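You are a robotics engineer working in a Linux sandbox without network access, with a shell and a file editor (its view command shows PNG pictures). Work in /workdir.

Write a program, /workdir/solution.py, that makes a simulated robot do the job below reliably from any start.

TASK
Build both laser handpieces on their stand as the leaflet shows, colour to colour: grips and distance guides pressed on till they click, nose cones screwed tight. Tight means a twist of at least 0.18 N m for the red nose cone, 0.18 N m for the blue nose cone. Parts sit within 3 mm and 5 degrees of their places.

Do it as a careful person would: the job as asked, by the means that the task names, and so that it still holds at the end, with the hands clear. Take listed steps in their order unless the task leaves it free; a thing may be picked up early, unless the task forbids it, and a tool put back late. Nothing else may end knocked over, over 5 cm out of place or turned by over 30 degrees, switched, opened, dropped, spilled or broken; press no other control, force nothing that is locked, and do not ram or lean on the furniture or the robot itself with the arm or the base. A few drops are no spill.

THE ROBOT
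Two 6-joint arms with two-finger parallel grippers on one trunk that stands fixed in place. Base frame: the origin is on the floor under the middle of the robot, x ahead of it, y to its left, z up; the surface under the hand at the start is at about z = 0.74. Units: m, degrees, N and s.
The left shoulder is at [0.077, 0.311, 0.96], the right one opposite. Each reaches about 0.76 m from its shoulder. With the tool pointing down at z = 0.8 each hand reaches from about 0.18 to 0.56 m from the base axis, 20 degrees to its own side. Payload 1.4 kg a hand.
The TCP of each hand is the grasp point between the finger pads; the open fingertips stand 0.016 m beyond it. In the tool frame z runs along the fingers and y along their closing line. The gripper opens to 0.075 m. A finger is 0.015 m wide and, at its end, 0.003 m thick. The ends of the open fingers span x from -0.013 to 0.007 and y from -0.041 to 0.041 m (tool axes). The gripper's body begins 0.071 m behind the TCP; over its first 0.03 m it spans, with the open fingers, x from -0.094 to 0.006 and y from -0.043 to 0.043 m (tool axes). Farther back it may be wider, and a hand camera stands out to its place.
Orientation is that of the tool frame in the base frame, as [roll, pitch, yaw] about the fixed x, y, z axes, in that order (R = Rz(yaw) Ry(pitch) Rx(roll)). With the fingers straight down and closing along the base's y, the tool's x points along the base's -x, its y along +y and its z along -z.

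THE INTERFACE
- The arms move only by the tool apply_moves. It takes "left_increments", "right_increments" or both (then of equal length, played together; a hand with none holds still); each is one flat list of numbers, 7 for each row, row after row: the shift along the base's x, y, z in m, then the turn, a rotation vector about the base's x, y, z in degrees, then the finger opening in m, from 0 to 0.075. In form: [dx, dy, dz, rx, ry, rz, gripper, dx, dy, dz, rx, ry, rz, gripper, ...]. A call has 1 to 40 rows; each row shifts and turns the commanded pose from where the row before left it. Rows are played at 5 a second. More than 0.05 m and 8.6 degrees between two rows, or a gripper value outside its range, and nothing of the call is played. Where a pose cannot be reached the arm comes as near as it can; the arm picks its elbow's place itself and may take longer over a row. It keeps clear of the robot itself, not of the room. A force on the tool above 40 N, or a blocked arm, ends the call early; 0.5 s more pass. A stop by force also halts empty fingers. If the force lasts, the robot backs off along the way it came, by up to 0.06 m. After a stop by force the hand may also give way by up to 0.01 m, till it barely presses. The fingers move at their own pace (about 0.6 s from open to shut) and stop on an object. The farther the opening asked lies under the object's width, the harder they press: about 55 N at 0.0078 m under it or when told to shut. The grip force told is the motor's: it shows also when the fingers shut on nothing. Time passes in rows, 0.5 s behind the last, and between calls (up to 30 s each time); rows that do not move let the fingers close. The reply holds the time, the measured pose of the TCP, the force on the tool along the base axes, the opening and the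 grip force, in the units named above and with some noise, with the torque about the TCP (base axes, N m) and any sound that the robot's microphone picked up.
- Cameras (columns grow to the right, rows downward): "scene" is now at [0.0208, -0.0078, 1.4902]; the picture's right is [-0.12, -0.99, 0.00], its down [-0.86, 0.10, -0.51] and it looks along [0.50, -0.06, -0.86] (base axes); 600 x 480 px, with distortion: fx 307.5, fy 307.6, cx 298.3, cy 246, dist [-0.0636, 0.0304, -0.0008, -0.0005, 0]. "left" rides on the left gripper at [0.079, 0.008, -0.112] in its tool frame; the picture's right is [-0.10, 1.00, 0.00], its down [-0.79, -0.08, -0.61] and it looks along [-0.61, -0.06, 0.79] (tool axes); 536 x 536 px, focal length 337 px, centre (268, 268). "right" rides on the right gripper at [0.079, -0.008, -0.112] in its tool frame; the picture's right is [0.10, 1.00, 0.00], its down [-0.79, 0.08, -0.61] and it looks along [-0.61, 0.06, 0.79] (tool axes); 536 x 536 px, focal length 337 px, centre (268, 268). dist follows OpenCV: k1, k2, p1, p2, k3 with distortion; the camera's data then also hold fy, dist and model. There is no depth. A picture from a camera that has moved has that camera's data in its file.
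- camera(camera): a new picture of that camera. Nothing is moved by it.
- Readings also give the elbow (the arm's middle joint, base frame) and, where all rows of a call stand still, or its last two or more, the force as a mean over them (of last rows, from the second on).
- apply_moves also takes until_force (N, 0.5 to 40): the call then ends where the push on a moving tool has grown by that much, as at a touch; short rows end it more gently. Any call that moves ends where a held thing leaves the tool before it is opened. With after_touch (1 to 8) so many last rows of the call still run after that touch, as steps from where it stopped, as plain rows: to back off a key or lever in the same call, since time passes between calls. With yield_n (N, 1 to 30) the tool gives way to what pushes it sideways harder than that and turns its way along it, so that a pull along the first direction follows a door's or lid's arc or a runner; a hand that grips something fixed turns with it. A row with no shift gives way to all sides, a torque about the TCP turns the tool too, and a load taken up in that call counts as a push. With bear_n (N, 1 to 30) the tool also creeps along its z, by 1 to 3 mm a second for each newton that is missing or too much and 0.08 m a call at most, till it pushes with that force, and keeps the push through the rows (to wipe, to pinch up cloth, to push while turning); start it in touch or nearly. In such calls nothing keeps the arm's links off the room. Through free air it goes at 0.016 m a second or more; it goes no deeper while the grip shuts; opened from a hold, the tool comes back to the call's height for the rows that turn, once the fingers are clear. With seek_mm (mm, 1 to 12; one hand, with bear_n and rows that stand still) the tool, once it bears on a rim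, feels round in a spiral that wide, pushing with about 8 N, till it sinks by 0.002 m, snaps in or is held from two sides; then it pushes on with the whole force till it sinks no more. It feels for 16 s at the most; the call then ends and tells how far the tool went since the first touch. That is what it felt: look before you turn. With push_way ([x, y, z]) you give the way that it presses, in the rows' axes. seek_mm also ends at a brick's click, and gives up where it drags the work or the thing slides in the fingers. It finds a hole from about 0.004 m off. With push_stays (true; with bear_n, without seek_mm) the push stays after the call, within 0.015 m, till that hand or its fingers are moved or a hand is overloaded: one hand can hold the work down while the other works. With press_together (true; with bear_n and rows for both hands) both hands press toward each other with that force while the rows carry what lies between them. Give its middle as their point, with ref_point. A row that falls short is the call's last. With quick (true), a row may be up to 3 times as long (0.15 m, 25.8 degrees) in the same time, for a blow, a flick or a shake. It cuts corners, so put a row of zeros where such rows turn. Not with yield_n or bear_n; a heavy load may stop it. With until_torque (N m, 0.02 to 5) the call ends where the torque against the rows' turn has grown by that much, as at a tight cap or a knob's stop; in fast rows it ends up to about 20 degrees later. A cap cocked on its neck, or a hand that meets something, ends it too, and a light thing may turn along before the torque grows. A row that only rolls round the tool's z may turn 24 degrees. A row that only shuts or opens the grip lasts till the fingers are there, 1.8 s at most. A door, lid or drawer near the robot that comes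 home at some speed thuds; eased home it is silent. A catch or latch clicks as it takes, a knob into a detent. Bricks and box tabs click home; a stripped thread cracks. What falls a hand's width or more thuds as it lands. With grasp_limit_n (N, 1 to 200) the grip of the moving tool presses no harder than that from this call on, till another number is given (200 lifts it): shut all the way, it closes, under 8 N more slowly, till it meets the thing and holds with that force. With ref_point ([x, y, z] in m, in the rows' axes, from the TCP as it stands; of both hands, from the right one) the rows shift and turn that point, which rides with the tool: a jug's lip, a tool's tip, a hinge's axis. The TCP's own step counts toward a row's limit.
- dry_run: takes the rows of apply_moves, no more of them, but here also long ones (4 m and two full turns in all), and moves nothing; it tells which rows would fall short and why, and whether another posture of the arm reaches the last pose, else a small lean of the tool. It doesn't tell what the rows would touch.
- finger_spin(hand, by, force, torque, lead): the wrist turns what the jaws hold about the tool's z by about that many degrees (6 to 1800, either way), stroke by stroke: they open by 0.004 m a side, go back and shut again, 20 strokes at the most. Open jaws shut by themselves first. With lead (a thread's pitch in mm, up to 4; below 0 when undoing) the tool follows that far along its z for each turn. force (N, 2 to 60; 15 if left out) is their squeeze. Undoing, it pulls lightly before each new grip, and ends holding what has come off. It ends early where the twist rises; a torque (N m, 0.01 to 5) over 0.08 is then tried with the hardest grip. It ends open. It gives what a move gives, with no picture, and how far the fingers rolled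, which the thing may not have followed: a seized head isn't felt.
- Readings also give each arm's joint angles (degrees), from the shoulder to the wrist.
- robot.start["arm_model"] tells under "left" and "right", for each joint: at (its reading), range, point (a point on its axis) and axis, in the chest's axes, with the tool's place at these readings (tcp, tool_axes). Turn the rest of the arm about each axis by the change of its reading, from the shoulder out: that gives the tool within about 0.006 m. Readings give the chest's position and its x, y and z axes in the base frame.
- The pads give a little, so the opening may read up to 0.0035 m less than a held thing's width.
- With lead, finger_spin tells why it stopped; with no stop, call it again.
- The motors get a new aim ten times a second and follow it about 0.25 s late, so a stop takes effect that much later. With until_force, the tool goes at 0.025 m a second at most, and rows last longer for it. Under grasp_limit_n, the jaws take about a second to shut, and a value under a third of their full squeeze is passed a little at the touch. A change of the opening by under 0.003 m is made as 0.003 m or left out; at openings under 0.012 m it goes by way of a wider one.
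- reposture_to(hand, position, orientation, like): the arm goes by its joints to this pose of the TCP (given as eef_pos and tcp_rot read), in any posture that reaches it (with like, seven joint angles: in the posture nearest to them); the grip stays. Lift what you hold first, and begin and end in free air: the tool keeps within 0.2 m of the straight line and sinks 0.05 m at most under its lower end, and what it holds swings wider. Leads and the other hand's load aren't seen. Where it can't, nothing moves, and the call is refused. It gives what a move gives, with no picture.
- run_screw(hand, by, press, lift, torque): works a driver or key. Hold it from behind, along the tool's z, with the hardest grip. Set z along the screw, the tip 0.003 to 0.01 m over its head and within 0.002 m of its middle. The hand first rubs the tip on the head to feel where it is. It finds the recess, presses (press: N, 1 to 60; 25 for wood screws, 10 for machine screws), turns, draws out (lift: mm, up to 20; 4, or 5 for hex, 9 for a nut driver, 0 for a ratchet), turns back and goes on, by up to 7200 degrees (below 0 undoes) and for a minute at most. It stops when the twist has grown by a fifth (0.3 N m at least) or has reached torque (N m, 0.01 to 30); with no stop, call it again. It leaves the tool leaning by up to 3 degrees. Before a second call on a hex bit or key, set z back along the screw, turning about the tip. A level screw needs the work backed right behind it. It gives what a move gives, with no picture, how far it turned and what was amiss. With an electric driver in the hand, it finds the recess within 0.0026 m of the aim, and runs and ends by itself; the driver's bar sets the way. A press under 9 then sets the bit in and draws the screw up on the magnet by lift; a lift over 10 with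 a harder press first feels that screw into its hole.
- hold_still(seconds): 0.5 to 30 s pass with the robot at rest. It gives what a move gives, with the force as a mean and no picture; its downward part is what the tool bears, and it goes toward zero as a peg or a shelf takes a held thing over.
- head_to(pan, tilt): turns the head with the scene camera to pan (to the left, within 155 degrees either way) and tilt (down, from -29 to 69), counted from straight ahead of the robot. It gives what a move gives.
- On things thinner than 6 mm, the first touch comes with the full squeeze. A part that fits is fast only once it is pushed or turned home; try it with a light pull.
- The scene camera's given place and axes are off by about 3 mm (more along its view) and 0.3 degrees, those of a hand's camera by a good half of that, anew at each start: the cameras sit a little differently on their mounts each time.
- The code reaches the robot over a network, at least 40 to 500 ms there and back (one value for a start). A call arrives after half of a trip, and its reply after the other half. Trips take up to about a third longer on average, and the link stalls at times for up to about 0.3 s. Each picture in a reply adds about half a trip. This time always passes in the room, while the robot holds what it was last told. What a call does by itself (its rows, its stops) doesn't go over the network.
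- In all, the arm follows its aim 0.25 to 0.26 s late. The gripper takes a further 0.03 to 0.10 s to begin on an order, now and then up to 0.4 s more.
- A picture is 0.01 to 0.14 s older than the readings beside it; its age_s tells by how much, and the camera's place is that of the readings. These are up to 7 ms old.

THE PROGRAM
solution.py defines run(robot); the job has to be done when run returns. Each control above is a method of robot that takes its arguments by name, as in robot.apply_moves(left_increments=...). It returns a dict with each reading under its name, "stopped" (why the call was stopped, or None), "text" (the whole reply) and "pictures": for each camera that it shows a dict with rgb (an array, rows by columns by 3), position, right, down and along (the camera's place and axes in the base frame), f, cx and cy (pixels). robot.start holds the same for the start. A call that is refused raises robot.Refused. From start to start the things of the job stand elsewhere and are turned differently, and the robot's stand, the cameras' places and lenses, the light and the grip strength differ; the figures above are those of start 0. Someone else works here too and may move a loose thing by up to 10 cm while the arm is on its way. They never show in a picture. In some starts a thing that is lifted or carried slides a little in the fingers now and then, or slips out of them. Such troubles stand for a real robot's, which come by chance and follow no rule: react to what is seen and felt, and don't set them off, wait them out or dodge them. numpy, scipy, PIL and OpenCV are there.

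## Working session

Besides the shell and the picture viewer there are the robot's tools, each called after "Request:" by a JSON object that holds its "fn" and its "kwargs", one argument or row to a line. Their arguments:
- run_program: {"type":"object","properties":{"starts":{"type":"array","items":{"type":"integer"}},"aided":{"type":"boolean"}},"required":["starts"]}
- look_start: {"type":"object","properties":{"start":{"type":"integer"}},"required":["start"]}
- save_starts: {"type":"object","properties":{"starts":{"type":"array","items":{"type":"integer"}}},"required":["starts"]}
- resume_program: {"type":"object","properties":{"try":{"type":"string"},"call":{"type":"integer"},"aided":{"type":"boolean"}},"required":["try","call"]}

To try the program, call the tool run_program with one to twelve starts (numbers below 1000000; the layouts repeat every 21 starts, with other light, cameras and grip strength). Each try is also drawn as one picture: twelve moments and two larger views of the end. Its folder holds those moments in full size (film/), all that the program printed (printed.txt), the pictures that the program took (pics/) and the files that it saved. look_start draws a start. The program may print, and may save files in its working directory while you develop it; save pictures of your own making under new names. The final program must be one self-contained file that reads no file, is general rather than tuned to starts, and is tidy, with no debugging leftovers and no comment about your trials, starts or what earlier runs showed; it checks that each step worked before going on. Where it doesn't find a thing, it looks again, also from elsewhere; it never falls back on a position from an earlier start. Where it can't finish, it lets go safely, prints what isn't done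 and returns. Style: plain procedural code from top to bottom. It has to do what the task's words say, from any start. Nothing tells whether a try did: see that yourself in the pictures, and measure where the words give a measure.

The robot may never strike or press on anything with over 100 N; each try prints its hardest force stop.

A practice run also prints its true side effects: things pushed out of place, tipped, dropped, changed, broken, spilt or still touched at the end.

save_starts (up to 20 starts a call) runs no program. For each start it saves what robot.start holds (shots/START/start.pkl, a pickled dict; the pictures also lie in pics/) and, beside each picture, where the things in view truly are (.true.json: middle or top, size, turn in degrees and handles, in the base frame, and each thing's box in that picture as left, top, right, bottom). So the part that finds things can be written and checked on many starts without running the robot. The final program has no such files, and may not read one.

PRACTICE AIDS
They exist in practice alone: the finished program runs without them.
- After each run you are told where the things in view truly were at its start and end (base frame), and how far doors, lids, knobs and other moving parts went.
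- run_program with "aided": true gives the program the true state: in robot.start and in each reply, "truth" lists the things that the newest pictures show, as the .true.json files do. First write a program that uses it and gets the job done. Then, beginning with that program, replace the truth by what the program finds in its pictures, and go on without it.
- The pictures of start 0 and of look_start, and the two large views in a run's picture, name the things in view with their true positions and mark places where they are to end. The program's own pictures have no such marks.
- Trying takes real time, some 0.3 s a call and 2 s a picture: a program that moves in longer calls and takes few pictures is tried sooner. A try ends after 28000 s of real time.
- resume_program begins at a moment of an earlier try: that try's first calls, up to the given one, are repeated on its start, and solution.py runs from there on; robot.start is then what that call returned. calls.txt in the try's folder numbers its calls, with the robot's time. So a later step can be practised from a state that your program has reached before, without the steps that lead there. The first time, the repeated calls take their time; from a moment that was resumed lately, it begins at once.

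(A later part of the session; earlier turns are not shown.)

View /tmp/m.png

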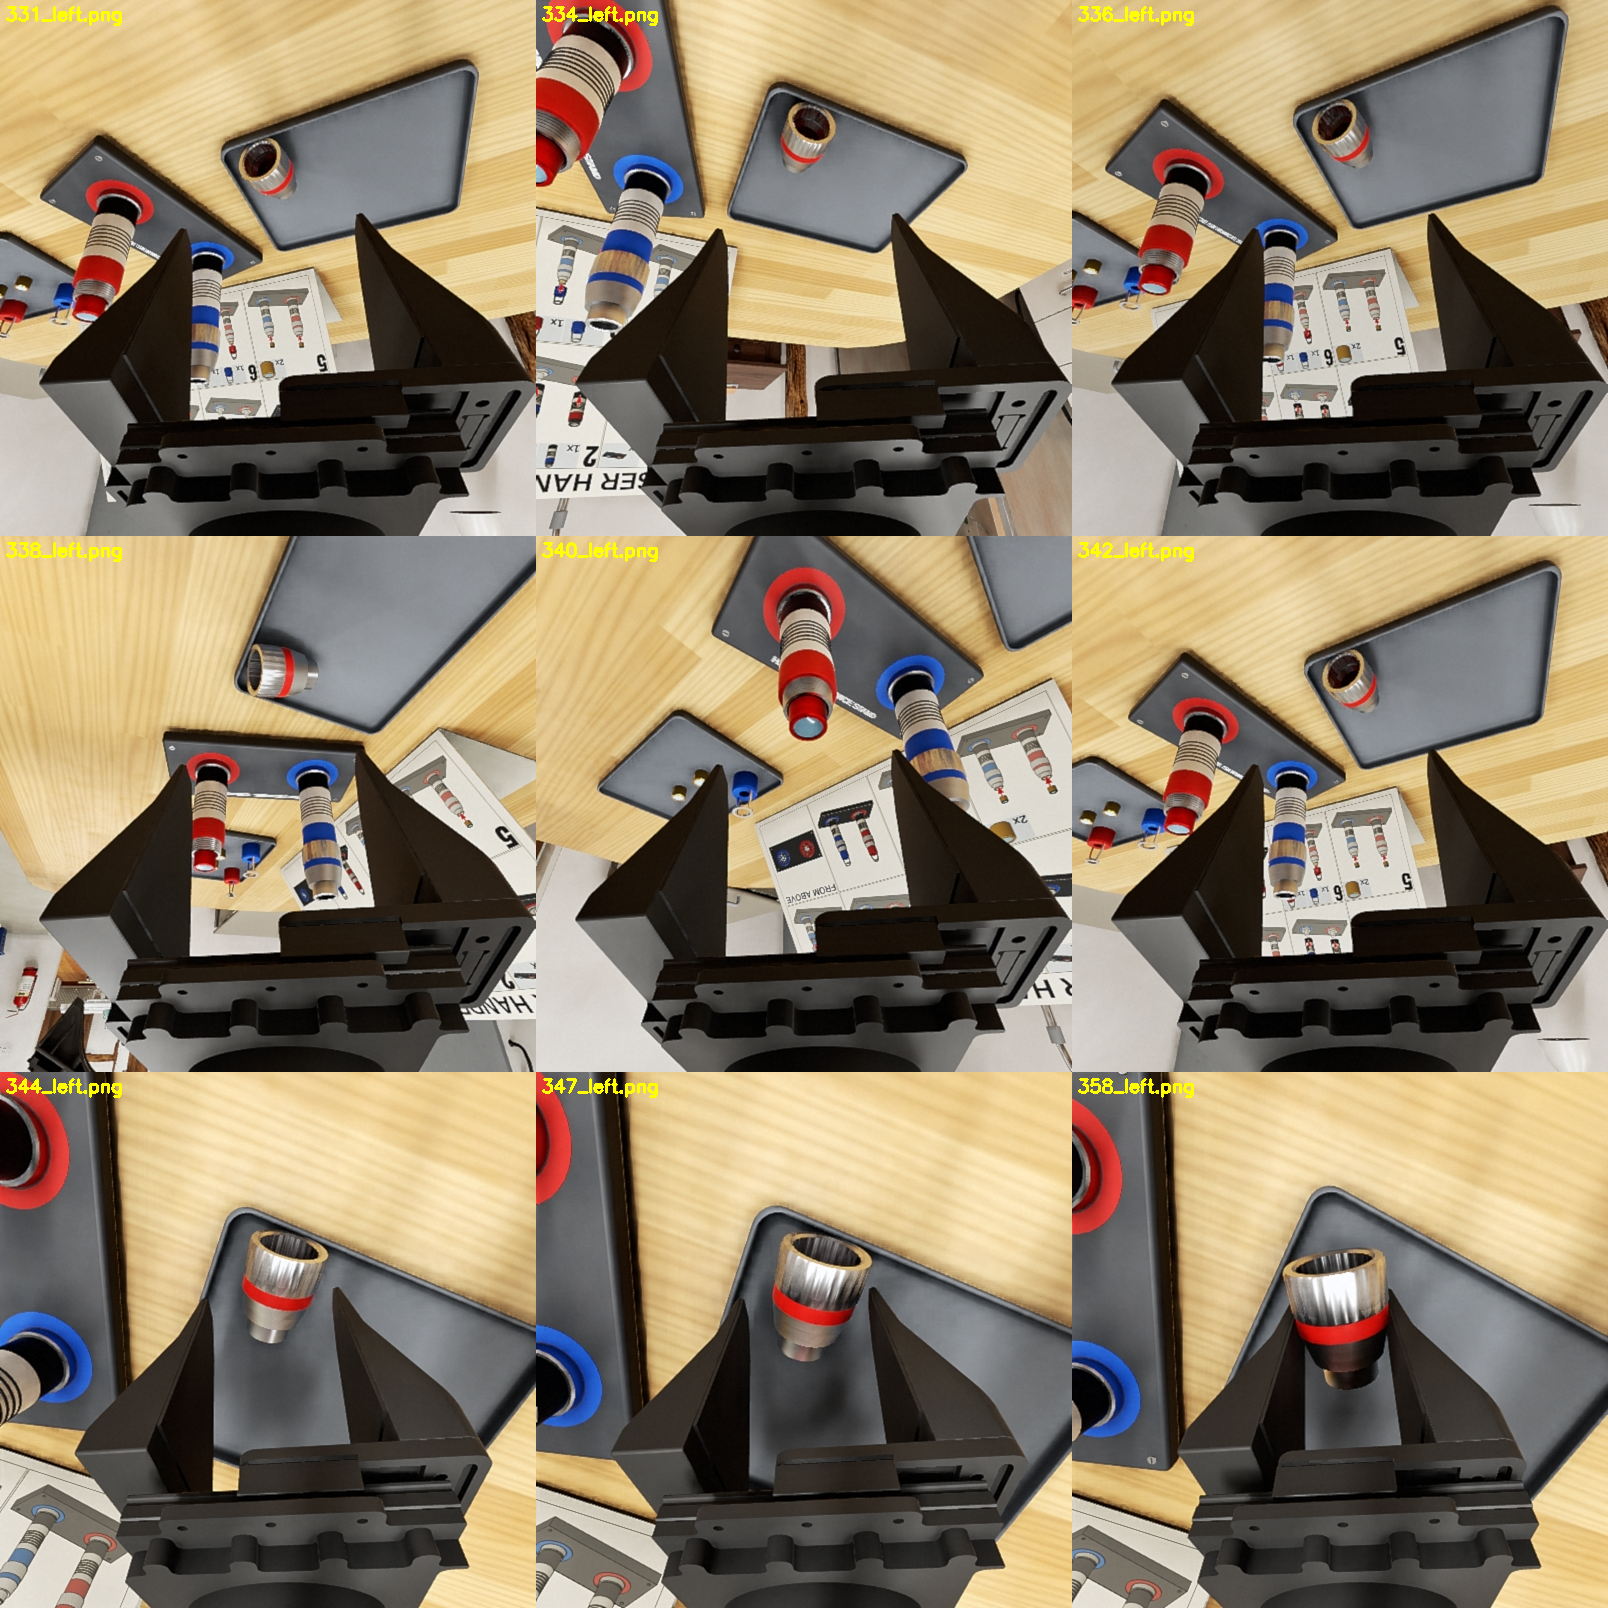

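```bash
cd /workdir; python3 - <<'E'
import cv2,numpy as np,glob,os
sel=['365_right.png', '367_right.png', '369_right.png', '371_right.png', '373_right.png', '376_left.png', '380_right.png', '382_right.png', '385_left.png']
ims=[]
for s in sel:
    im=cv2.imread('runs/041_start149/pics/'+s);cv2.putText(im,s,(5,20),0,0.6,(0,255,255),2);ims.append(im)
cv2.imwrite('/tmp/m.png',np.vstack([np.hstack(ims[i:i+3]) for i in (0,3,6)]))
E
ls runs/041_start149 runs/041_start149/film; cat src/e_find.py
```

```text
runs/041_start149:
calls.txt
film
film.png
pics
printed.txt
solution.py

runs/041_start149/film:
00_0s.png
01_50s.png
02_77s.png
03_111s.png
04_141s.png
05_199s.png
06_248s.png
07_346s.png
08_429s.png
09_601s.png
10_714s.png
11_808s.png


# ---------------------------------------------------------------- finding the parts

# Hand poses (x, y, z, heading, pitch) from which the left arm surveys the table; the right one mirrors them.
SURVEY = [(0.40, 0.40, 0.98, 5, 5), (0.42, 0.22, 0.96, -10, 10), (0.40, 0.04, 0.97, -35, 15),
          (0.44, 0.04, 0.94, -10, 45), (0.42, 0.12, 0.92, -55, 40), (0.42, 0.28, 0.92, 0, 45),
          (0.42, 0.40, 0.93, -40, 30)]
# Spots (x, y) whose views cover one half of the table in the search for a lost part.
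SEARCH = [(0.22, 0.25), (0.22, 0.4), (0.26, 0.05), (0.36, 0.2), (0.36, 0.36), (0.32, 0.52), (0.4, 0.05),
          (0.5, 0.18), (0.5, 0.34), (0.47, 0.52), (0.54, 0.04), (0.63, 0.16), (0.64, 0.32), (0.6, 0.48)]


def rest_pose(arm):
    return np.array([0.33, SIDE[arm.hand] * 0.42, 0.98]), tool_axes(0, 30)


def park(job, arm):
    position, axes = rest_pose(arm)
    return np.linalg.norm(tool_pose(arm)[0] - position) < 0.03 or travel(job, arm, position, axes)


def survey(job, arm):
    views, side = [], SIDE[arm.hand]
    for x, y, z, yaw, pitch in SURVEY:
        move(job, arm, np.array([x, side * y, z]), tool_axes(side * yaw, pitch), 0.03)
        views.append(look(job, arm))
    move(job, arm, *rest_pose(arm), 0.03)
    return views


def overview(job, arm, spot, swing=0, distances=(0.17, 0.23, 0.29)):
    """Looks down on a spot from the nearest clear distance. Gives a list of that view, empty if there is none."""
    for pitches, far in itertools.product(((20, 30, 40), (5, -10)), distances):
        for pitch in pitches:
            axes = tool_axes(heading(spot - arm.points[0]) + swing, pitch)
            position = spot - far * axes[:, 2]
            if motors_for(arm, position, axes, arm.home)[1] > 4 and clearance(job, arm, position, axes, OPEN) > 0.025:
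                there = park(job, job.arms[OTHER[arm.hand]]) and travel(job, arm, position, axes)
                return [look(job, arm)] if there else []
    return []


def arms_for(job, spot):
    """The arms that may work at a spot, the nearer one first."""
    return [job.arms[hand] for hand in HANDS[::1 if spot[1] >= 0 else -1] if spot[1] * SIDE[hand] > -0.15]


def middle(part):
    return part.foot + part.kind.hub * MM * part.axis


def summit(part):
    """The height of a part's highest point."""
    kind, axis = part.kind, part.axis
    return part.foot[2] + MM * (kind.height * max(axis[2], 0) + kind.radius * np.linalg.norm(axis[:2]))


def seat_of(part, base):
    return base.foot + FITS[part.name].seat * MM * UP


def restack(job):
    """Sets the places of the mounted parts from those of the rings."""
    for part in job.parts:
        if part.base is not None:
            part.foot, part.axis = seat_of(part, part.base), UP


def placed(job, but=None):
    """The parts whose places are known."""
    return [part for part in job.parts if part.found and part is not but]


def part_of(job, name, colour):
    return next(part for part in job.parts if part.name == name and part.colour == colour)


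def stack_at(job, base):
    """The parts that stand in one line with this one."""
    return [part for part in placed(job) if np.linalg.norm((part.foot - base.foot)[:2]) < 0.01]


def postures(job, part, way):
    """The floor heights and axes with which a part may rest in a way: "upright", "fallen" or "leaning"."""
    if part.name == "ring" or way == "upright":
        return [(job.table + (0.019 if part.name == "ring" else 0.003), UP)]
    tilts = np.radians([106 if part.name == "cone" else 90] if way == "fallen" else [25, 45, 70, 108, 130, 155])
    axes = [np.sin(tilt) * level(yaw) + np.cos(tilt) * UP for tilt in tilts for yaw in range(0, 360, 20)]
    if way == "leaning":
        return [(job.table + 0.006, axis) for axis in axes]
    axes = [UP] + axes + ([-UP] if part.name in ("focus", "cone", "grip") else [])
    return list(itertools.product(job.table + np.array([0.003, 0.019]), axes))


def candidates(job, views, part, way):
    """Fits of a part to the views at places that no other part takes, the best first."""
    kind, others, likely, fits = part.kind, placed(job, part), [], []
    views = views if way == "upright" else [without(view, others) for view in views]
    for floor, axis in postures(job, part, way):
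        for score, foot in search(views, kind, part.colour, floor, axis):
            centre = foot + kind.hub * MM * axis
            free = all(np.linalg.norm((centre - middle(other))[:2]) > (0.032 if other.mounted else 0.016)
                       for other in others)
            if score > 0.2 and (free or part.mounted):
                likely.append((score + 0.3 * (abs(axis[2]) == 1), score, foot, axis))
    for _, score, foot, axis in sorted(likely, key=rating, reverse=True)[:24 if way == "leaning" else 16]:
        ways, axes, tilted = leeway(5, 5), [axis], abs(axis[2]) < 1
        if tilted:
            ways = leeway(5, 4, 3, 10)
            axes += [turn(np.radians(angle) * UP) @ axis for angle in (-4, 4, -8, 8, 180)]
            if way == "leaning":
                axes += [turn(np.radians(angle) * unit(np.cross(UP, axis))) @ axis for angle in (-7, 7)]
        starts = [(foot + tinted_height(kind) * (axis - other), other) for other in axes]
        fit = best_fit(views, part, starts, ways, others)
        if fit.share < 0.6 and score > 0.4:
            starts = [(fit.foot + shift, fit.axis) for shift in box((3, 6), (3, 6), (3, 6))]
            fit = best_fit(views, part, starts, ways, others)
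        axes = np.array([fit.axis, -fit.axis] if tilted else [fit.axis])
        fit.score = likeness(views, kind, part.colour, fit.foot + tinted_height(kind) * (fit.axis - axes), axes).max()
        fit.middle = fit.foot + kind.hub * MM * fit.axis
        if fit.score > (0.1 if fit.axis[2] == 1 else 0.3):
            fits.append(fit)
    return sorted(fits, key=merit, reverse=True)


def merit(fit):
    """Rates a fit by its edges and its colours. In doubt, a part stands upright."""
    return fit.share ** 2 * (1 + fit.score) * fit.support ** 0.5 * (1.2 if fit.axis[2] == 1 else 1)


def find(job, views, part, ways):
    """Sets a part's place from several views, trying the ways of resting in turn. Tells whether the views show it."""
    fits = []
    for way in ways:
        if all(fit.share < 0.6 for fit in fits):
            fits += [fit for fit in candidates(job, views, part, way) if fit.share > 0.45 and fit.support > 110]
    if fits:
        fit = max(fits, key=merit)
        part.foot, part.axis, part.found = fit.foot, fit.axis, True
        note('find', part.name, part.colour, part.foot * 1000, part.axis, fit.share, fit.support)
    return bool(fits)


def look_for(job, part):
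    """Looks for a part where it was last, then all over the table, and at each likely spot from several sides."""
    last = np.r_[middle(part)[:2], job.table + 0.01]
    grid = [np.array([x, side * y, job.table]) for x, y in SEARCH for side in (1, -1)]
    for spot in [last] + sorted(grid, key=lambda spot: np.linalg.norm(spot - last)):
        fits, likely = candidates(job, overview(job, arms_for(job, spot)[0], spot), part, "fallen"), []
        for place in [fit.middle for fit in fits if fit.share > 0.35] + ([spot] if spot is last else []):
            if all(np.linalg.norm(place - other) > 0.05 for other in likely):
                likely.append(place)
        for place in likely[:2]:
            views = []
            for arm in arms_for(job, place):
                if len(views) < 3:
                    views += [view for swing in (45, 0, -45) for view in overview(job, arm, place, swing)]
            if find(job, views, part, ("fallen", "leaning")):
                return True
    return False


def check_loose(job, view):
    """Marks the loose parts as lost that the view should show, but doesn't. Tells whether all are there."""
    for part in placed(job):
        points, others = part.foot + MM * np.outer([h for _, h, _ in part.kind.tinted], part.axis), placed(job, part)
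        if part.mounted or np.linalg.norm(part.foot - view.eye) > 0.45 or covered(view.eye, points, others).any():
            continue
        if in_sight(view, project(view, points[:, None] + box((25, 25), (25, 25), (0, 1)))).all():
            score = likeness([view], part.kind, part.colour, part.foot + box((6, 2), (6, 2), (0, 1)), part.axis).max()
            note('   there', part.name, part.colour, score)
            if score < 0.2:
                see_loose(job, view, part)
    return all(part.found for part in job.parts)


def best_fit(views, part, starts, ways, others=()):
    """Fits a part to the views from each (foot, axis) of the starts, and gives the fit that most edges agree with."""
    fits = [fit_part(views, part.kind.edges, part.colour, foot, axis, ways, others=others) for foot, axis in starts]
    return max(fits, key=lambda fit: fit.support)


def see_loose(job, view, part):
    """Finds a loose part in one view near where it was. Tells whether it is there."""
    feet = part.foot + box((14, 2), (14, 2), (0, 1))
    scores = likeness([view], part.kind, part.colour, feet, part.axis)
    starts = [(foot, part.axis) for foot in (part.foot, feet[scores >= scores.max() - 0.03].mean(0))]
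    fit = best_fit([view], part, starts, leeway(3, 0.5, 0, 3), placed(job, part))
    note('loose', (fit.foot - part.foot) * 1000, fit.share, scores.max())
    part.found = fit.share > (0.3 if scores.max() > 0.4 else 0.4)
    if part.found:
        part.foot, part.axis = fit.foot, fit.axis
    return part.found


def see_stack(job, view, base):
    """Measures where a mounted part's stack stands for the arm that took the view. Tells whether it shows at all."""
    starts = [(foot, UP) for foot in base.foot + box((3, 3), (3, 3), (0, 1))]
    fit = best_fit([view], base, starts, leeway(3, 0.7), placed(job, base))
    shift = fit.foot - base.foot
    note('stack', base.name, shift * 1000, fit.share, fit.support)
    if fit.share > 0.5 and fit.support > 35 and np.linalg.norm(shift) < 0.009:
        for part in stack_at(job, base):
            part.foot = part.foot + shift * part.mounted
    return fit.share > 0.25


def see_held(arm, view):
    """Measures how the held part lies in the fingers. Tells whether it is seen there."""
    part, axes = arm.held, view.tool_axes
    pad, lever, axis, across = view.tool + axes @ PAD, axes @ (part.own - PAD), axes @ part.own_axis, axes[:, 1]
    frame = np.array([np.cross(across, axis), across, axis])
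    turns = frame * np.radians([[0.3], [min(3, part.kind.height / 15)], [0.3]])
    ways = np.r_[np.c_[frame * [[MM], [0.3 * MM], [3 * MM]], np.zeros((3, 3))], np.c_[np.cross(turns, lever), turns]]
    fit = None
    for slides, angles in ((box((0, 1), (0, 1), (4, 2)), [0]), (box((6, 6), (0, 1), (24, 4)), [0, 10, -10, 22, -22])):
        tilts = [turn(np.radians(angle) * across) for angle in angles]
        starts = [(pad + slide + tilt @ lever, tilt @ axis) for slide in slides @ frame for tilt in tilts]
        found = best_fit([view], part, starts, ways)
        fit = found if fit is None or found.share > fit.share + 0.12 else fit
        if fit.share > 0.65:
            break
    own, own_axis = axes.T @ (fit.foot - view.tool), axes.T @ fit.axis
    note('held', frame @ axes @ (own - part.own) * 1000, np.degrees(np.cross(part.own_axis, own_axis))[1], fit.share, len(slides))
    if fit.share > 0.42:
        part.own, part.own_axis = own, own_axis
    part.foot, part.axis = view.tool + axes @ part.own, axes @ part.own_axis
    return fit.share > 0.42


def see_gap(job, view, part, base):
    """How far above its seat a part stands on its base. Infinite where it isn't seen there."""
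    see_stack(job, view, base)
    seat = seat_of(part, base)
    fit = best_fit([view], part, [(seat + h * MM * UP, UP) for h in range(0, 13, 3)], leeway(0.5, 3), placed(job, part))
    note('gap', (fit.foot - seat) * 1000, fit.share, tru(job, part))
    gap, facing = fit.foot[2] - seat[2], heading(view.eye - seat)
    top_band = fit.foot + MM * np.array([r * level(facing + angle) + h * UP for r, h, angle in part.kind.tinted[-3:]])
    tinted = sample(view.tint[part.colour], project(view, top_band)).mean() > 0.25
    return gap if tinted and fit.share > 0.5 and gap > -2.5 * MM else np.inf


def inspect(job, arm, part, base):
    """The gap under a part on its base, as seen from close by. Infinite where it isn't seen from any of three sides."""
    for swing in (0, 25, -25):
        for view in overview(job, arm, seat_of(part, base) + part.kind.height * MM * UP, swing, (0.06, 0.1, 0.17)):
            gap = see_gap(job, view, part, base)
            if gap < np.inf:
                return gap
    return np.inf


def check_seat(job, arm, part, base):
    """The gap under a part that has been let go, as seen from where the hand stands or else from other sides."""
    gap = see_gap(job, look(job, arm), part, base)
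    return gap if gap < np.inf else inspect(job, arm, part, base)
```

View /tmp/m.png

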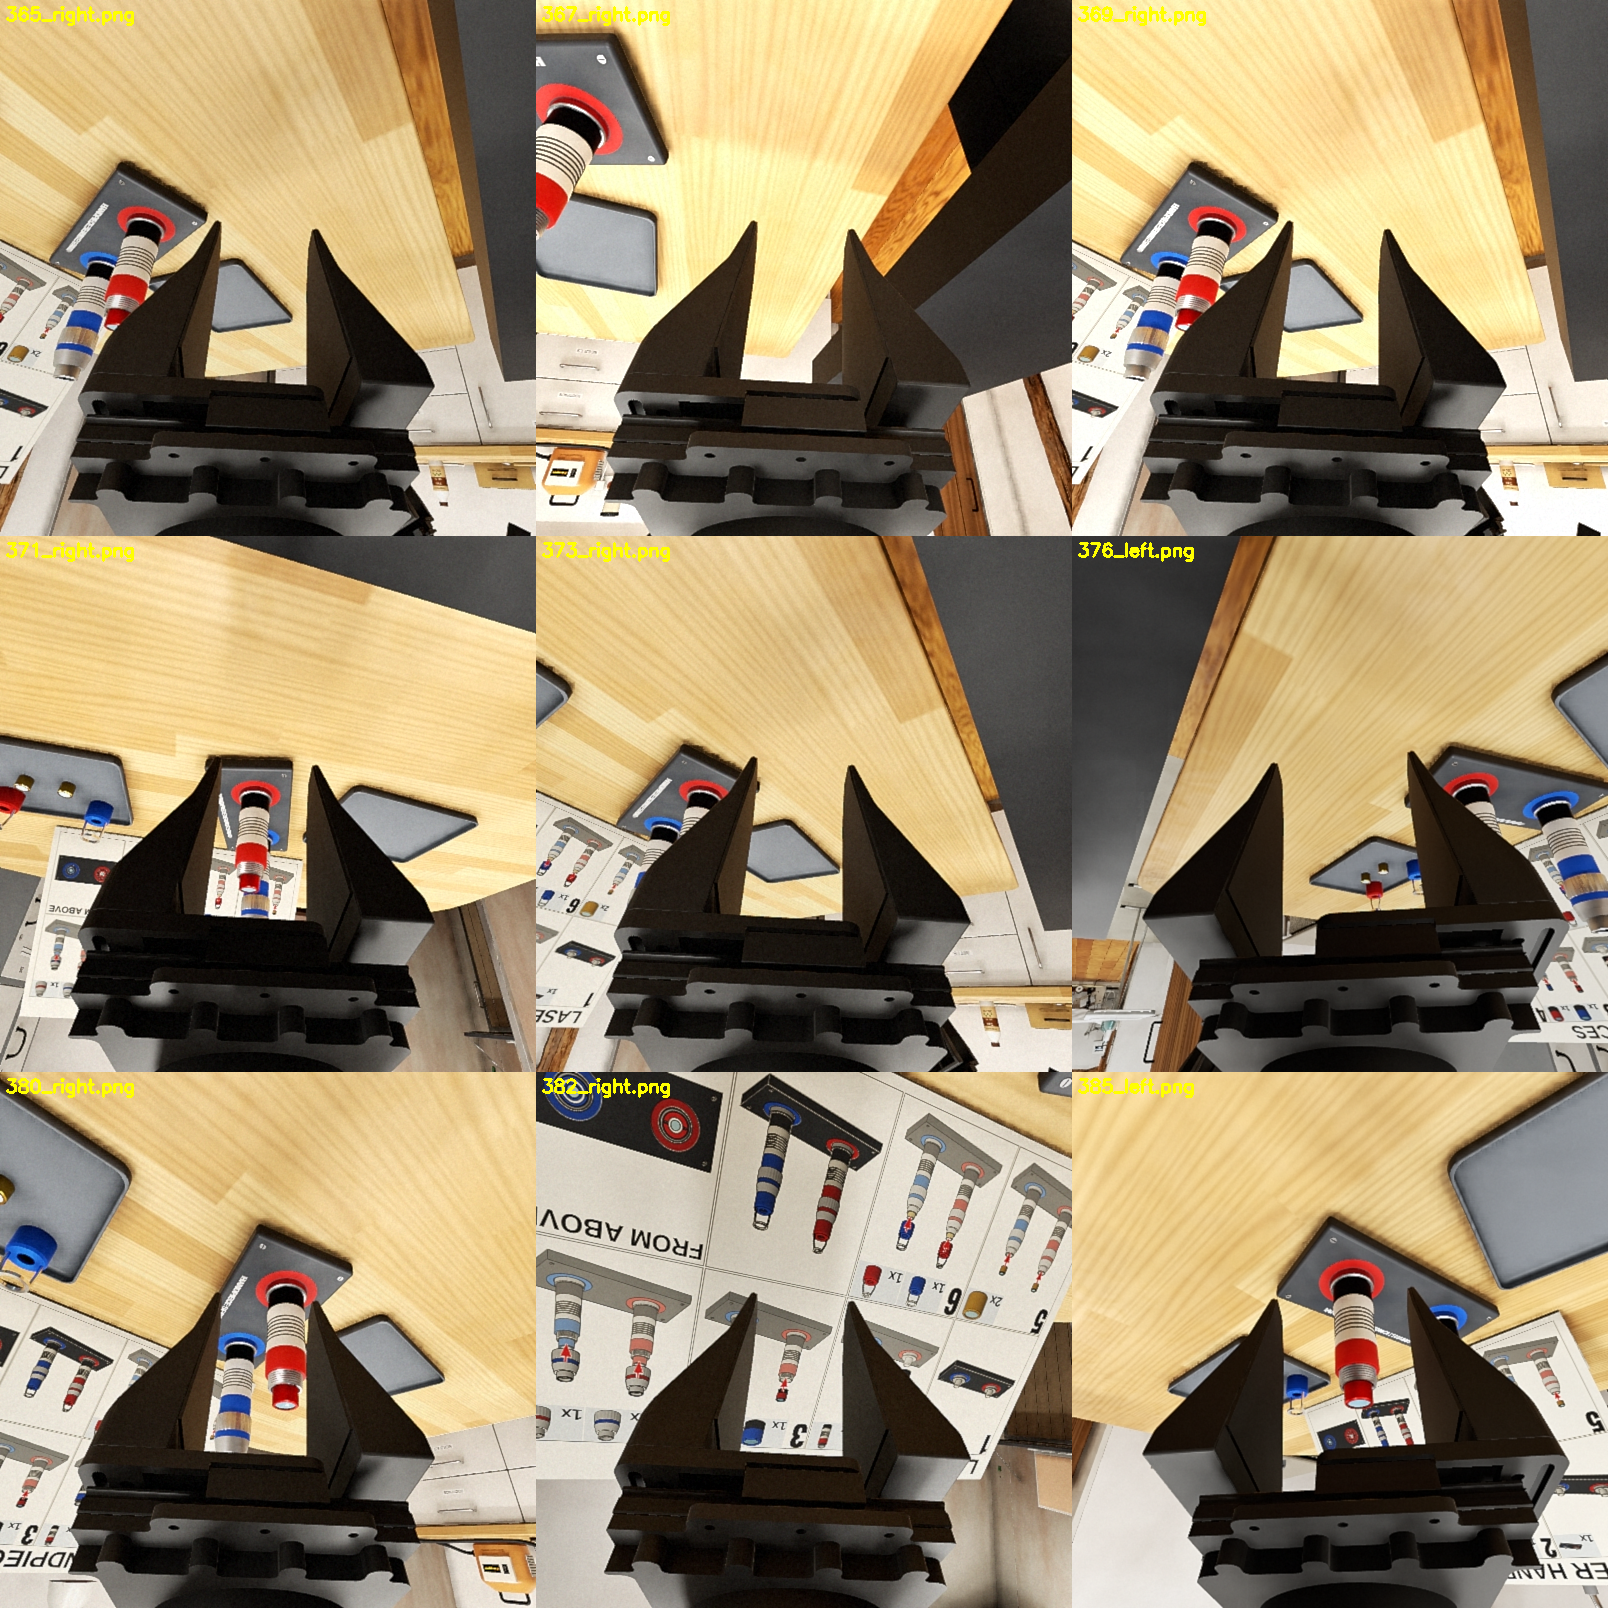

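```bash
cd /workdir; cmp solution.py /tmp/solution_v41.py && echo same; cat > solution.py <<'E'
def run(robot):
    print(robot.start["text"])
    print(robot.start["stopped"] if "stopped" in robot.start else "-")
    robot.camera(camera="left")
    robot.camera(camera="scene")
E
cat src/d_plan.py
```

```text
same


# ---------------------------------------------------------------- keeping clear

def lattice(corners, step):
    """Points on the lines between all pairs of the corners, about `step` mm apart."""
    points = np.concatenate([np.linspace(a, b, 40) for a, b in itertools.combinations(np.array(corners, float), 2)])
    return MM * points[np.unique(np.round(points / step), axis=0, return_index=True)[1]]


FINGER_POINTS = np.concatenate([MM * np.array(FINGER[0]), *map(lattice, FINGER, (9, 16, 24))])
HAND_POINTS = np.concatenate([                             # the body, the camera, its bracket and the wrist
    lattice(BODY, 24),
    lattice([(x, y, z) for x, z in ((55, -107), (67, -96), (81, -100), (91, -115), (80, -127)) for y in (-22, 22)], 14),
    lattice([(-14, 0, -110), (60, 0, -110)], 12),
    lattice([(-44 + 34 * np.cos(a), 34 * np.sin(a), z) for a in np.arange(0, 6, 1.047) for z in (-92, -230)], 30)])
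PAD = np.array([2.0, 0.0, 11.0]) * MM                      # the point between the fingertips that a part's axis passes


def clearance(job, arm, position, axes, opening, skip=(), load=None):
    """How far the hand and its load keep from the parts, the table, the arm's own foot and the robot's stand.

    The parts in `skip` may come near the fingers and the load."""
    finger = FINGER_POINTS + [0, opening / 2, 0]
    own = np.concatenate([finger, finger * [1, -1, 1], HAND_POINTS])
    points, margin = position + own @ axes.T, np.zeros(len(own))
    eye = position + axes @ arm.eye - arm.points[0]
    least = min(points[own[:, 2] < -0.02, 2].min() - job.table - 0.004,
                np.linalg.norm(eye[:2]) - np.interp(eye[2], [-0.04, 0.01], [0.165, 0.09]),
                4 * np.maximum(points[:, 0] - 0.172, points[:, 2] - 0.86).min())
    if load is not None:
        points = np.r_[points, position + (load.own + np.outer([0, 0.02, 0.04], load.own_axis)) @ axes.T]
        margin = np.r_[margin, [load.kind.radius * MM] * 3]
    for part in job.parts:
        if part is not arm.held:
            first = 2 * len(finger) if any(part is other for other in skip) else 0
            last = -3 if first and load is not None else None
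            away = points[first:last] - part.foot
            along = away @ part.axis
            side = np.linalg.norm(away - np.outer(along, part.axis), axis=1) - margin[first:last] - part.kind.girth * MM
            least = min(least, np.max([side, along - part.kind.height * MM, -along], axis=0).min())
    return least


def grasps(job, arm, point, opening, pitch, skip):
    """Rates the headings from which the hand can hold a point with this pitch. Returns (cost, yaw), the best first."""
    straight, rated = heading(point - arm.points[0]), []
    for swing in (0, 12, -12, 25, -25, 40, -40, 55, -55):
        axes = tool_axes(straight + swing, pitch)
        position = point - axes @ PAD
        shifts = 0.012 * level(straight), 0.045 * UP
        room = min(motors_for(arm, position + shift, axes, arm.home)[1] for shift in shifts)
        if room > 3:
            gap = clearance(job, arm, position, axes, opening, skip)
            cost = abs(swing) / 25 + max(0, 12 - room) / 3 + (max(0, 0.022 - gap) / 0.006) ** 2
            rated.append((cost, straight + swing))
    return sorted(rated) or [(np.inf, straight)]


def route(job, arm, position, axes):
    """The joint angles along a clear way to a pose: up, across and down. None where there is no such way."""
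    start, start_axes = tool_pose(arm)
    base, options = arm.points[0] * [1, 1, 0], []
    for top, back in itertools.product((0.0, 0.03, 0.06, 0.1, 0.15), (0.0, 0.06, 0.12)):
        height = max(start[2], position[2]) + top
        first, last = (np.r_[p[:2], height] - back * unit((p - base) * [1, 1, 0]) for p in (start, position))
        for via in ((first, last), (first, position), (start, last)):
            corners = [start, *via, position]
            options.append((np.linalg.norm(np.diff(corners, axis=0), axis=1).sum(), corners))
    best, ease = (-np.inf, None), max(0.02, 0.015 - clearance(job, arm, start, start_axes, arm.width, load=arm.held))
    for _, corners in sorted(options, key=rating):
        stops = list(zip(corners, (start_axes, start_axes, axes, axes)))
        gap, way = np.inf, [arm.q]
        for p, r in (pose for a, b in zip(stops, stops[1:]) for pose in between(*a, *b, 0.02)):
            room, q, r = reach_for(arm, p, r, way[-1])
            allowed = max(0, ease - 0.5 * np.linalg.norm(p - start), 0.02 - 0.5 * np.linalg.norm(p - position))
            gap = min(gap, clearance(job, arm, p, r, arm.width, load=arm.held) + allowed) if room > 0 else -np.inf
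            if gap <= best[0]:
                break
            way.append(q)
        else:
            best = (gap, way[1:])
        if best[0] > 0.022:
            break
    note('route', best[0])
    return best[1] if best[0] > 0.008 else None


def travel(job, arm, position, axes):
    """Takes the hand to a pose by a clear way. Tells whether it got there."""
    way = route(job, arm, position, axes)
    return way is not None and follow(job, arm, way)
```

Request:
{"fn": "resume_program", "kwargs": {
  "try": "041_start149",
  "call": 316
}}

```text
start 149: the program ran to its end; ended at 522 s after 2 calls; force stops 0; side effects: hp cone red is still touched; picture: runs/042_start149/film.png
truly, at the start (base frame, m): handpiece stand middle [0.512, 0.029, 0.762], turned 14.0 degrees; red focus lens middle [0.48, -0.195, 0.757], turned -90.0 degrees; tip lens middle [0.525, -0.215, 0.752], turned -90.0 degrees; blue focus lens middle [0.48, -0.285, 0.757], turned -90.0 degrees; tip lens middle [0.525, -0.265, 0.752], turned -90.0 degrees; red handpiece grip middle [0.569, 0.195, 0.792], turned -90.0 degrees; red nose cone middle [0.488, 0.284, 0.77], turned -90.0 degrees; red distance guide middle [0.57, -0.298, 0.771], turned -90.0 degrees; blue handpiece grip middle [0.568, 0.285, 0.792], turned -90.0 degrees; blue nose cone middle [0.489, 0.194, 0.77], turned -90.0 degrees; blue distance guide middle [0.57, -0.182, 0.771], turned -90.0 degrees; optics tray middle [0.525, -0.24, 0.747], turned -90.0 degrees; grip tray middle [0.529, 0.24, 0.747], turned -90.0 degrees
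truly, at the end (base frame, m): handpiece stand middle [0.512, 0.029, 0.762], turned 15.0 degrees; red focus lens middle [0.454, 0.02, 0.865], turned -65.0 degrees; tip lens middle [0.525, -0.215, 0.752], turned -90.0 degrees; tip lens middle [0.525, -0.265, 0.752], turned -90.0 degrees; red handpiece grip middle [0.454, 0.02, 0.816], turned -113.0 degrees; red nose cone middle [0.281, -0.003, 0.82], turned 53.0 degrees; red distance guide middle [0.57, -0.298, 0.771], turned -90.0 degrees; blue handpiece grip middle [0.566, 0.05, 0.816], turned -118.0 degrees; blue nose cone middle [0.566, 0.05, 0.878], turned -128.0 degrees; blue distance guide middle [0.57, -0.182, 0.771], turned -90.0 degrees; grip tray middle [0.507, 0.225, 0.747], turned -97.0 degrees; optics tray middle [0.525, -0.24, 0.747], turned -90.0 degrees
time: 522.0
left_eef_pos: [0.2732, -0.0155, 0.8331]
left_tcp_rot: [-174.2, 49.4, 137.2]
left_contact_force: [0.5, 0.1, -0.1]
left_ft_torque: [0.02, 0.05, -0.01]
left_grip_width: 0.0373
left_finger_force: 53.4
left_joint angles: [57.1, 10.8, 0.0, 144.4, -24.6, 95.1, 9.3]
left_elbow: [0.0981, 0.242, 1.2189]
left hand out of reach, approached as far as the arm can: row 20 (row 20: the arm would meet the robot's body; short by 0.005 m and 2.0 degrees)
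right_eef_pos: [0.3387, -0.4192, 0.9778]
right_tcp_rot: [179.6, 30.1, -179.0]
right_contact_force: [-0.6, 0.6, -0.4]
right_ft_torque: [0.03, 0.01, 0.02]
right_grip_width: 0.0399
right_finger_force: 0.0
right_joint angles: [-27.4, -9.2, 0.0, 115.5, 46.9, 75.8, -25.1]
right_elbow: [0.04, -0.29, 1.2208]
left joints allow a turn about the tool's z of: [70.0, 0.0]
chest position: [-0.0001, -0.0001, 0.96]
chest axes: [[1.0, 0.0, 0.0], [0.0, 1.0, 0.0], [0.0, 0.0, 1.0]]
head pan, tilt: [9.1, 61.1]
None
```

Request:
{"fn": "resume_program", "kwargs": {
  "try": "041_start149",
  "call": 312
}}

```text
start 149: the program ran to its end; ended at 513 s after 2 calls; force stops 0; side effects: hp cone red is still touched; picture: runs/043_start149/film.png
truly, at the start (base frame, m): handpiece stand middle [0.512, 0.029, 0.762], turned 14.0 degrees; red focus lens middle [0.48, -0.195, 0.757], turned -90.0 degrees; tip lens middle [0.525, -0.215, 0.752], turned -90.0 degrees; blue focus lens middle [0.48, -0.285, 0.757], turned -90.0 degrees; tip lens middle [0.525, -0.265, 0.752], turned -90.0 degrees; red handpiece grip middle [0.569, 0.195, 0.792], turned -90.0 degrees; red nose cone middle [0.488, 0.284, 0.77], turned -90.0 degrees; red distance guide middle [0.57, -0.298, 0.771], turned -90.0 degrees; blue handpiece grip middle [0.568, 0.285, 0.792], turned -90.0 degrees; blue nose cone middle [0.489, 0.194, 0.77], turned -90.0 degrees; blue distance guide middle [0.57, -0.182, 0.771], turned -90.0 degrees; optics tray middle [0.525, -0.24, 0.747], turned -90.0 degrees; grip tray middle [0.529, 0.24, 0.747], turned -90.0 degrees
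truly, at the end (base frame, m): handpiece stand middle [0.512, 0.029, 0.762], turned 15.0 degrees; red focus lens middle [0.454, 0.02, 0.865], turned -65.0 degrees; tip lens middle [0.525, -0.215, 0.752], turned -90.0 degrees; tip lens middle [0.525, -0.265, 0.752], turned -90.0 degrees; red handpiece grip middle [0.454, 0.02, 0.816], turned -113.0 degrees; red nose cone middle [0.469, 0.169, 0.781], turned 116.0 degrees; red distance guide middle [0.57, -0.298, 0.771], turned -90.0 degrees; blue handpiece grip middle [0.566, 0.05, 0.816], turned -118.0 degrees; blue nose cone middle [0.566, 0.05, 0.878], turned -128.0 degrees; blue distance guide middle [0.57, -0.182, 0.771], turned -90.0 degrees; grip tray middle [0.507, 0.225, 0.747], turned -97.0 degrees; optics tray middle [0.525, -0.24, 0.747], turned -90.0 degrees; handpiece leaflet middle [0.759, -0.059, 0.873], turned -91.0 degrees
time: 513.2
left_eef_pos: [0.469, 0.1652, 0.7799]
left_tcp_rot: [-178.0, -18.8, -156.2]
left_contact_force: [1.2, 0.0, -3.0]
left_ft_torque: [-0.07, -0.45, -0.02]
left_grip_width: 0.0376
left_finger_force: 54.9
left_joint angles: [10.4, 72.9, 0.0, 40.7, 81.0, 77.8, 33.0]
left_elbow: [0.3281, 0.251, 1.0379]
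left hand out of reach, approached as far as the arm can: row 3 (row 3: joint 4 at its end (1 is at the shoulder); short by 0.007 m and 0.0 degrees)
right_eef_pos: [0.3388, -0.4192, 0.9778]
right_tcp_rot: [179.6, 30.1, -179.0]
right_contact_force: [-0.6, 0.6, -0.4]
right_ft_torque: [0.03, 0.01, 0.02]
right_grip_width: 0.0399
right_finger_force: 0.0
right_joint angles: [-27.4, -9.2, 0.0, 115.5, 46.9, 75.8, -25.1]
right_elbow: [0.04, -0.29, 1.2208]
left joints allow a turn about the tool's z of: [0.0, -80.0]
chest position: [-0.0001, -0.0001, 0.96]
chest axes: [[1.0, 0.0, 0.0], [0.0, 1.0, 0.0], [0.0, 0.0, 1.0]]
head pan, tilt: [9.1, 61.1]
None
```

```bash
cd /workdir; cp /tmp/solution_v41.py solution.py; cat dev/full.py | head -80; cat dev/drop.py; cat dev/build.py dev/final.py; cat /tmp/ed.py
```

```text
_run,_mount,_make=run,mount,make_job
JOB=[]
def make_job(robot):
    JOB.append(_make(robot));return JOB[0]
def mount(job,part,base):
    save(job,'before_'+part.name+base.colour);return _mount(job,part,base)
def run(robot):
    try: _run(Spy(robot))
    finally:
        dump(JOB[0]);print(' '*2500)
_run,_mount,_make=run,mount,make_job
JOB=[]
def make_job(robot):
    JOB.append(_make(robot));return JOB[0]
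def mount(job,part,base):
    save(job,'before_'+part.name+base.colour);return _mount(job,part,base)
def run(robot):
    try: _run(Spy(robot))
    finally:
        dump(JOB[0]);print(' '*2500)
_insert=insert
DONE=set()
def insert(job,arm,base,yaw,pitch):
    part=arm.held;rng=np.random.default_rng(int(abs(part.foot[0])*1e6))
    if id(part) not in DONE:
        DONE.add(id(part))
        if rng.random()<0.25:
            axes=upright(arm,yaw,pitch);way=route(job,arm,base.foot+(FITS[part.name].rim+28)*MM*UP-axes@part.own,axes)
            follow(job,arm,way[:max(1,int(len(way)*min(1,rng.random()*1.5)))])
            note('DROP',tool_pose(arm)[0]*1000);set_grip(job,arm,arm.width+0.008);send(job,arm,[arm.command],rest=5);return False
    return _insert(job,arm,base,yaw,pitch)
_find=find
def find(job,views,part,anyhow):
    ok=_find(job,views,part,anyhow)
    if len(anyhow)>1: note('   true',ok,[(t['centre'],t['yaw'],t['tilt']) for n,t in job.robot.T.items() if part.kind.title in n and (part.colour in n or part.name=='tip')])
    return ok
import sys,glob,base64,zlib
ck=base64.b64encode(zlib.compress(open(sys.argv[2],'rb').read())).decode() if len(sys.argv)>2 else ''
s=''.join(open(f).read() for f in sorted(glob.glob('/workdir/src/[a-y]_*.py')))+f'\nCK={ck!r}\n'+open('/workdir/dev/exp.py').read()+open(sys.argv[1]).read()
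open('/workdir/solution.py','w').write(s);compile(s,'s','exec')
import glob,re,sys
s=''.join(open(f).read() for f in sorted(glob.glob('/workdir/src/[a-y]_*.py')))
s=''.join(l for l in s.splitlines(True) if not re.match(r'\s*(note\(|state\(|job\.tag =|job\.top =)',l))
compile(s,'s','exec');open(sys.argv[1] if len(sys.argv)>1 else '/workdir/solution.py','w').write(s)
def sub(p,*pairs):
    s=open(p).read()
    for a,b in pairs:
        assert s.count(a)==1,(p,a,s.count(a));s=s.replace(a,b)
    open(p,'w').write(s)
def redef(p,name,new):
    """replaces the top-level def `name`"""
    import re
    s=open(p).read();m=re.search(r'^def %s\(.*?(?=\n\n\n|\n*\Z)'%name,s,re.S|re.M);assert m,name
    open(p,'w').write(s[:m.start()]+new.strip('\n')+s[m.end():])
```

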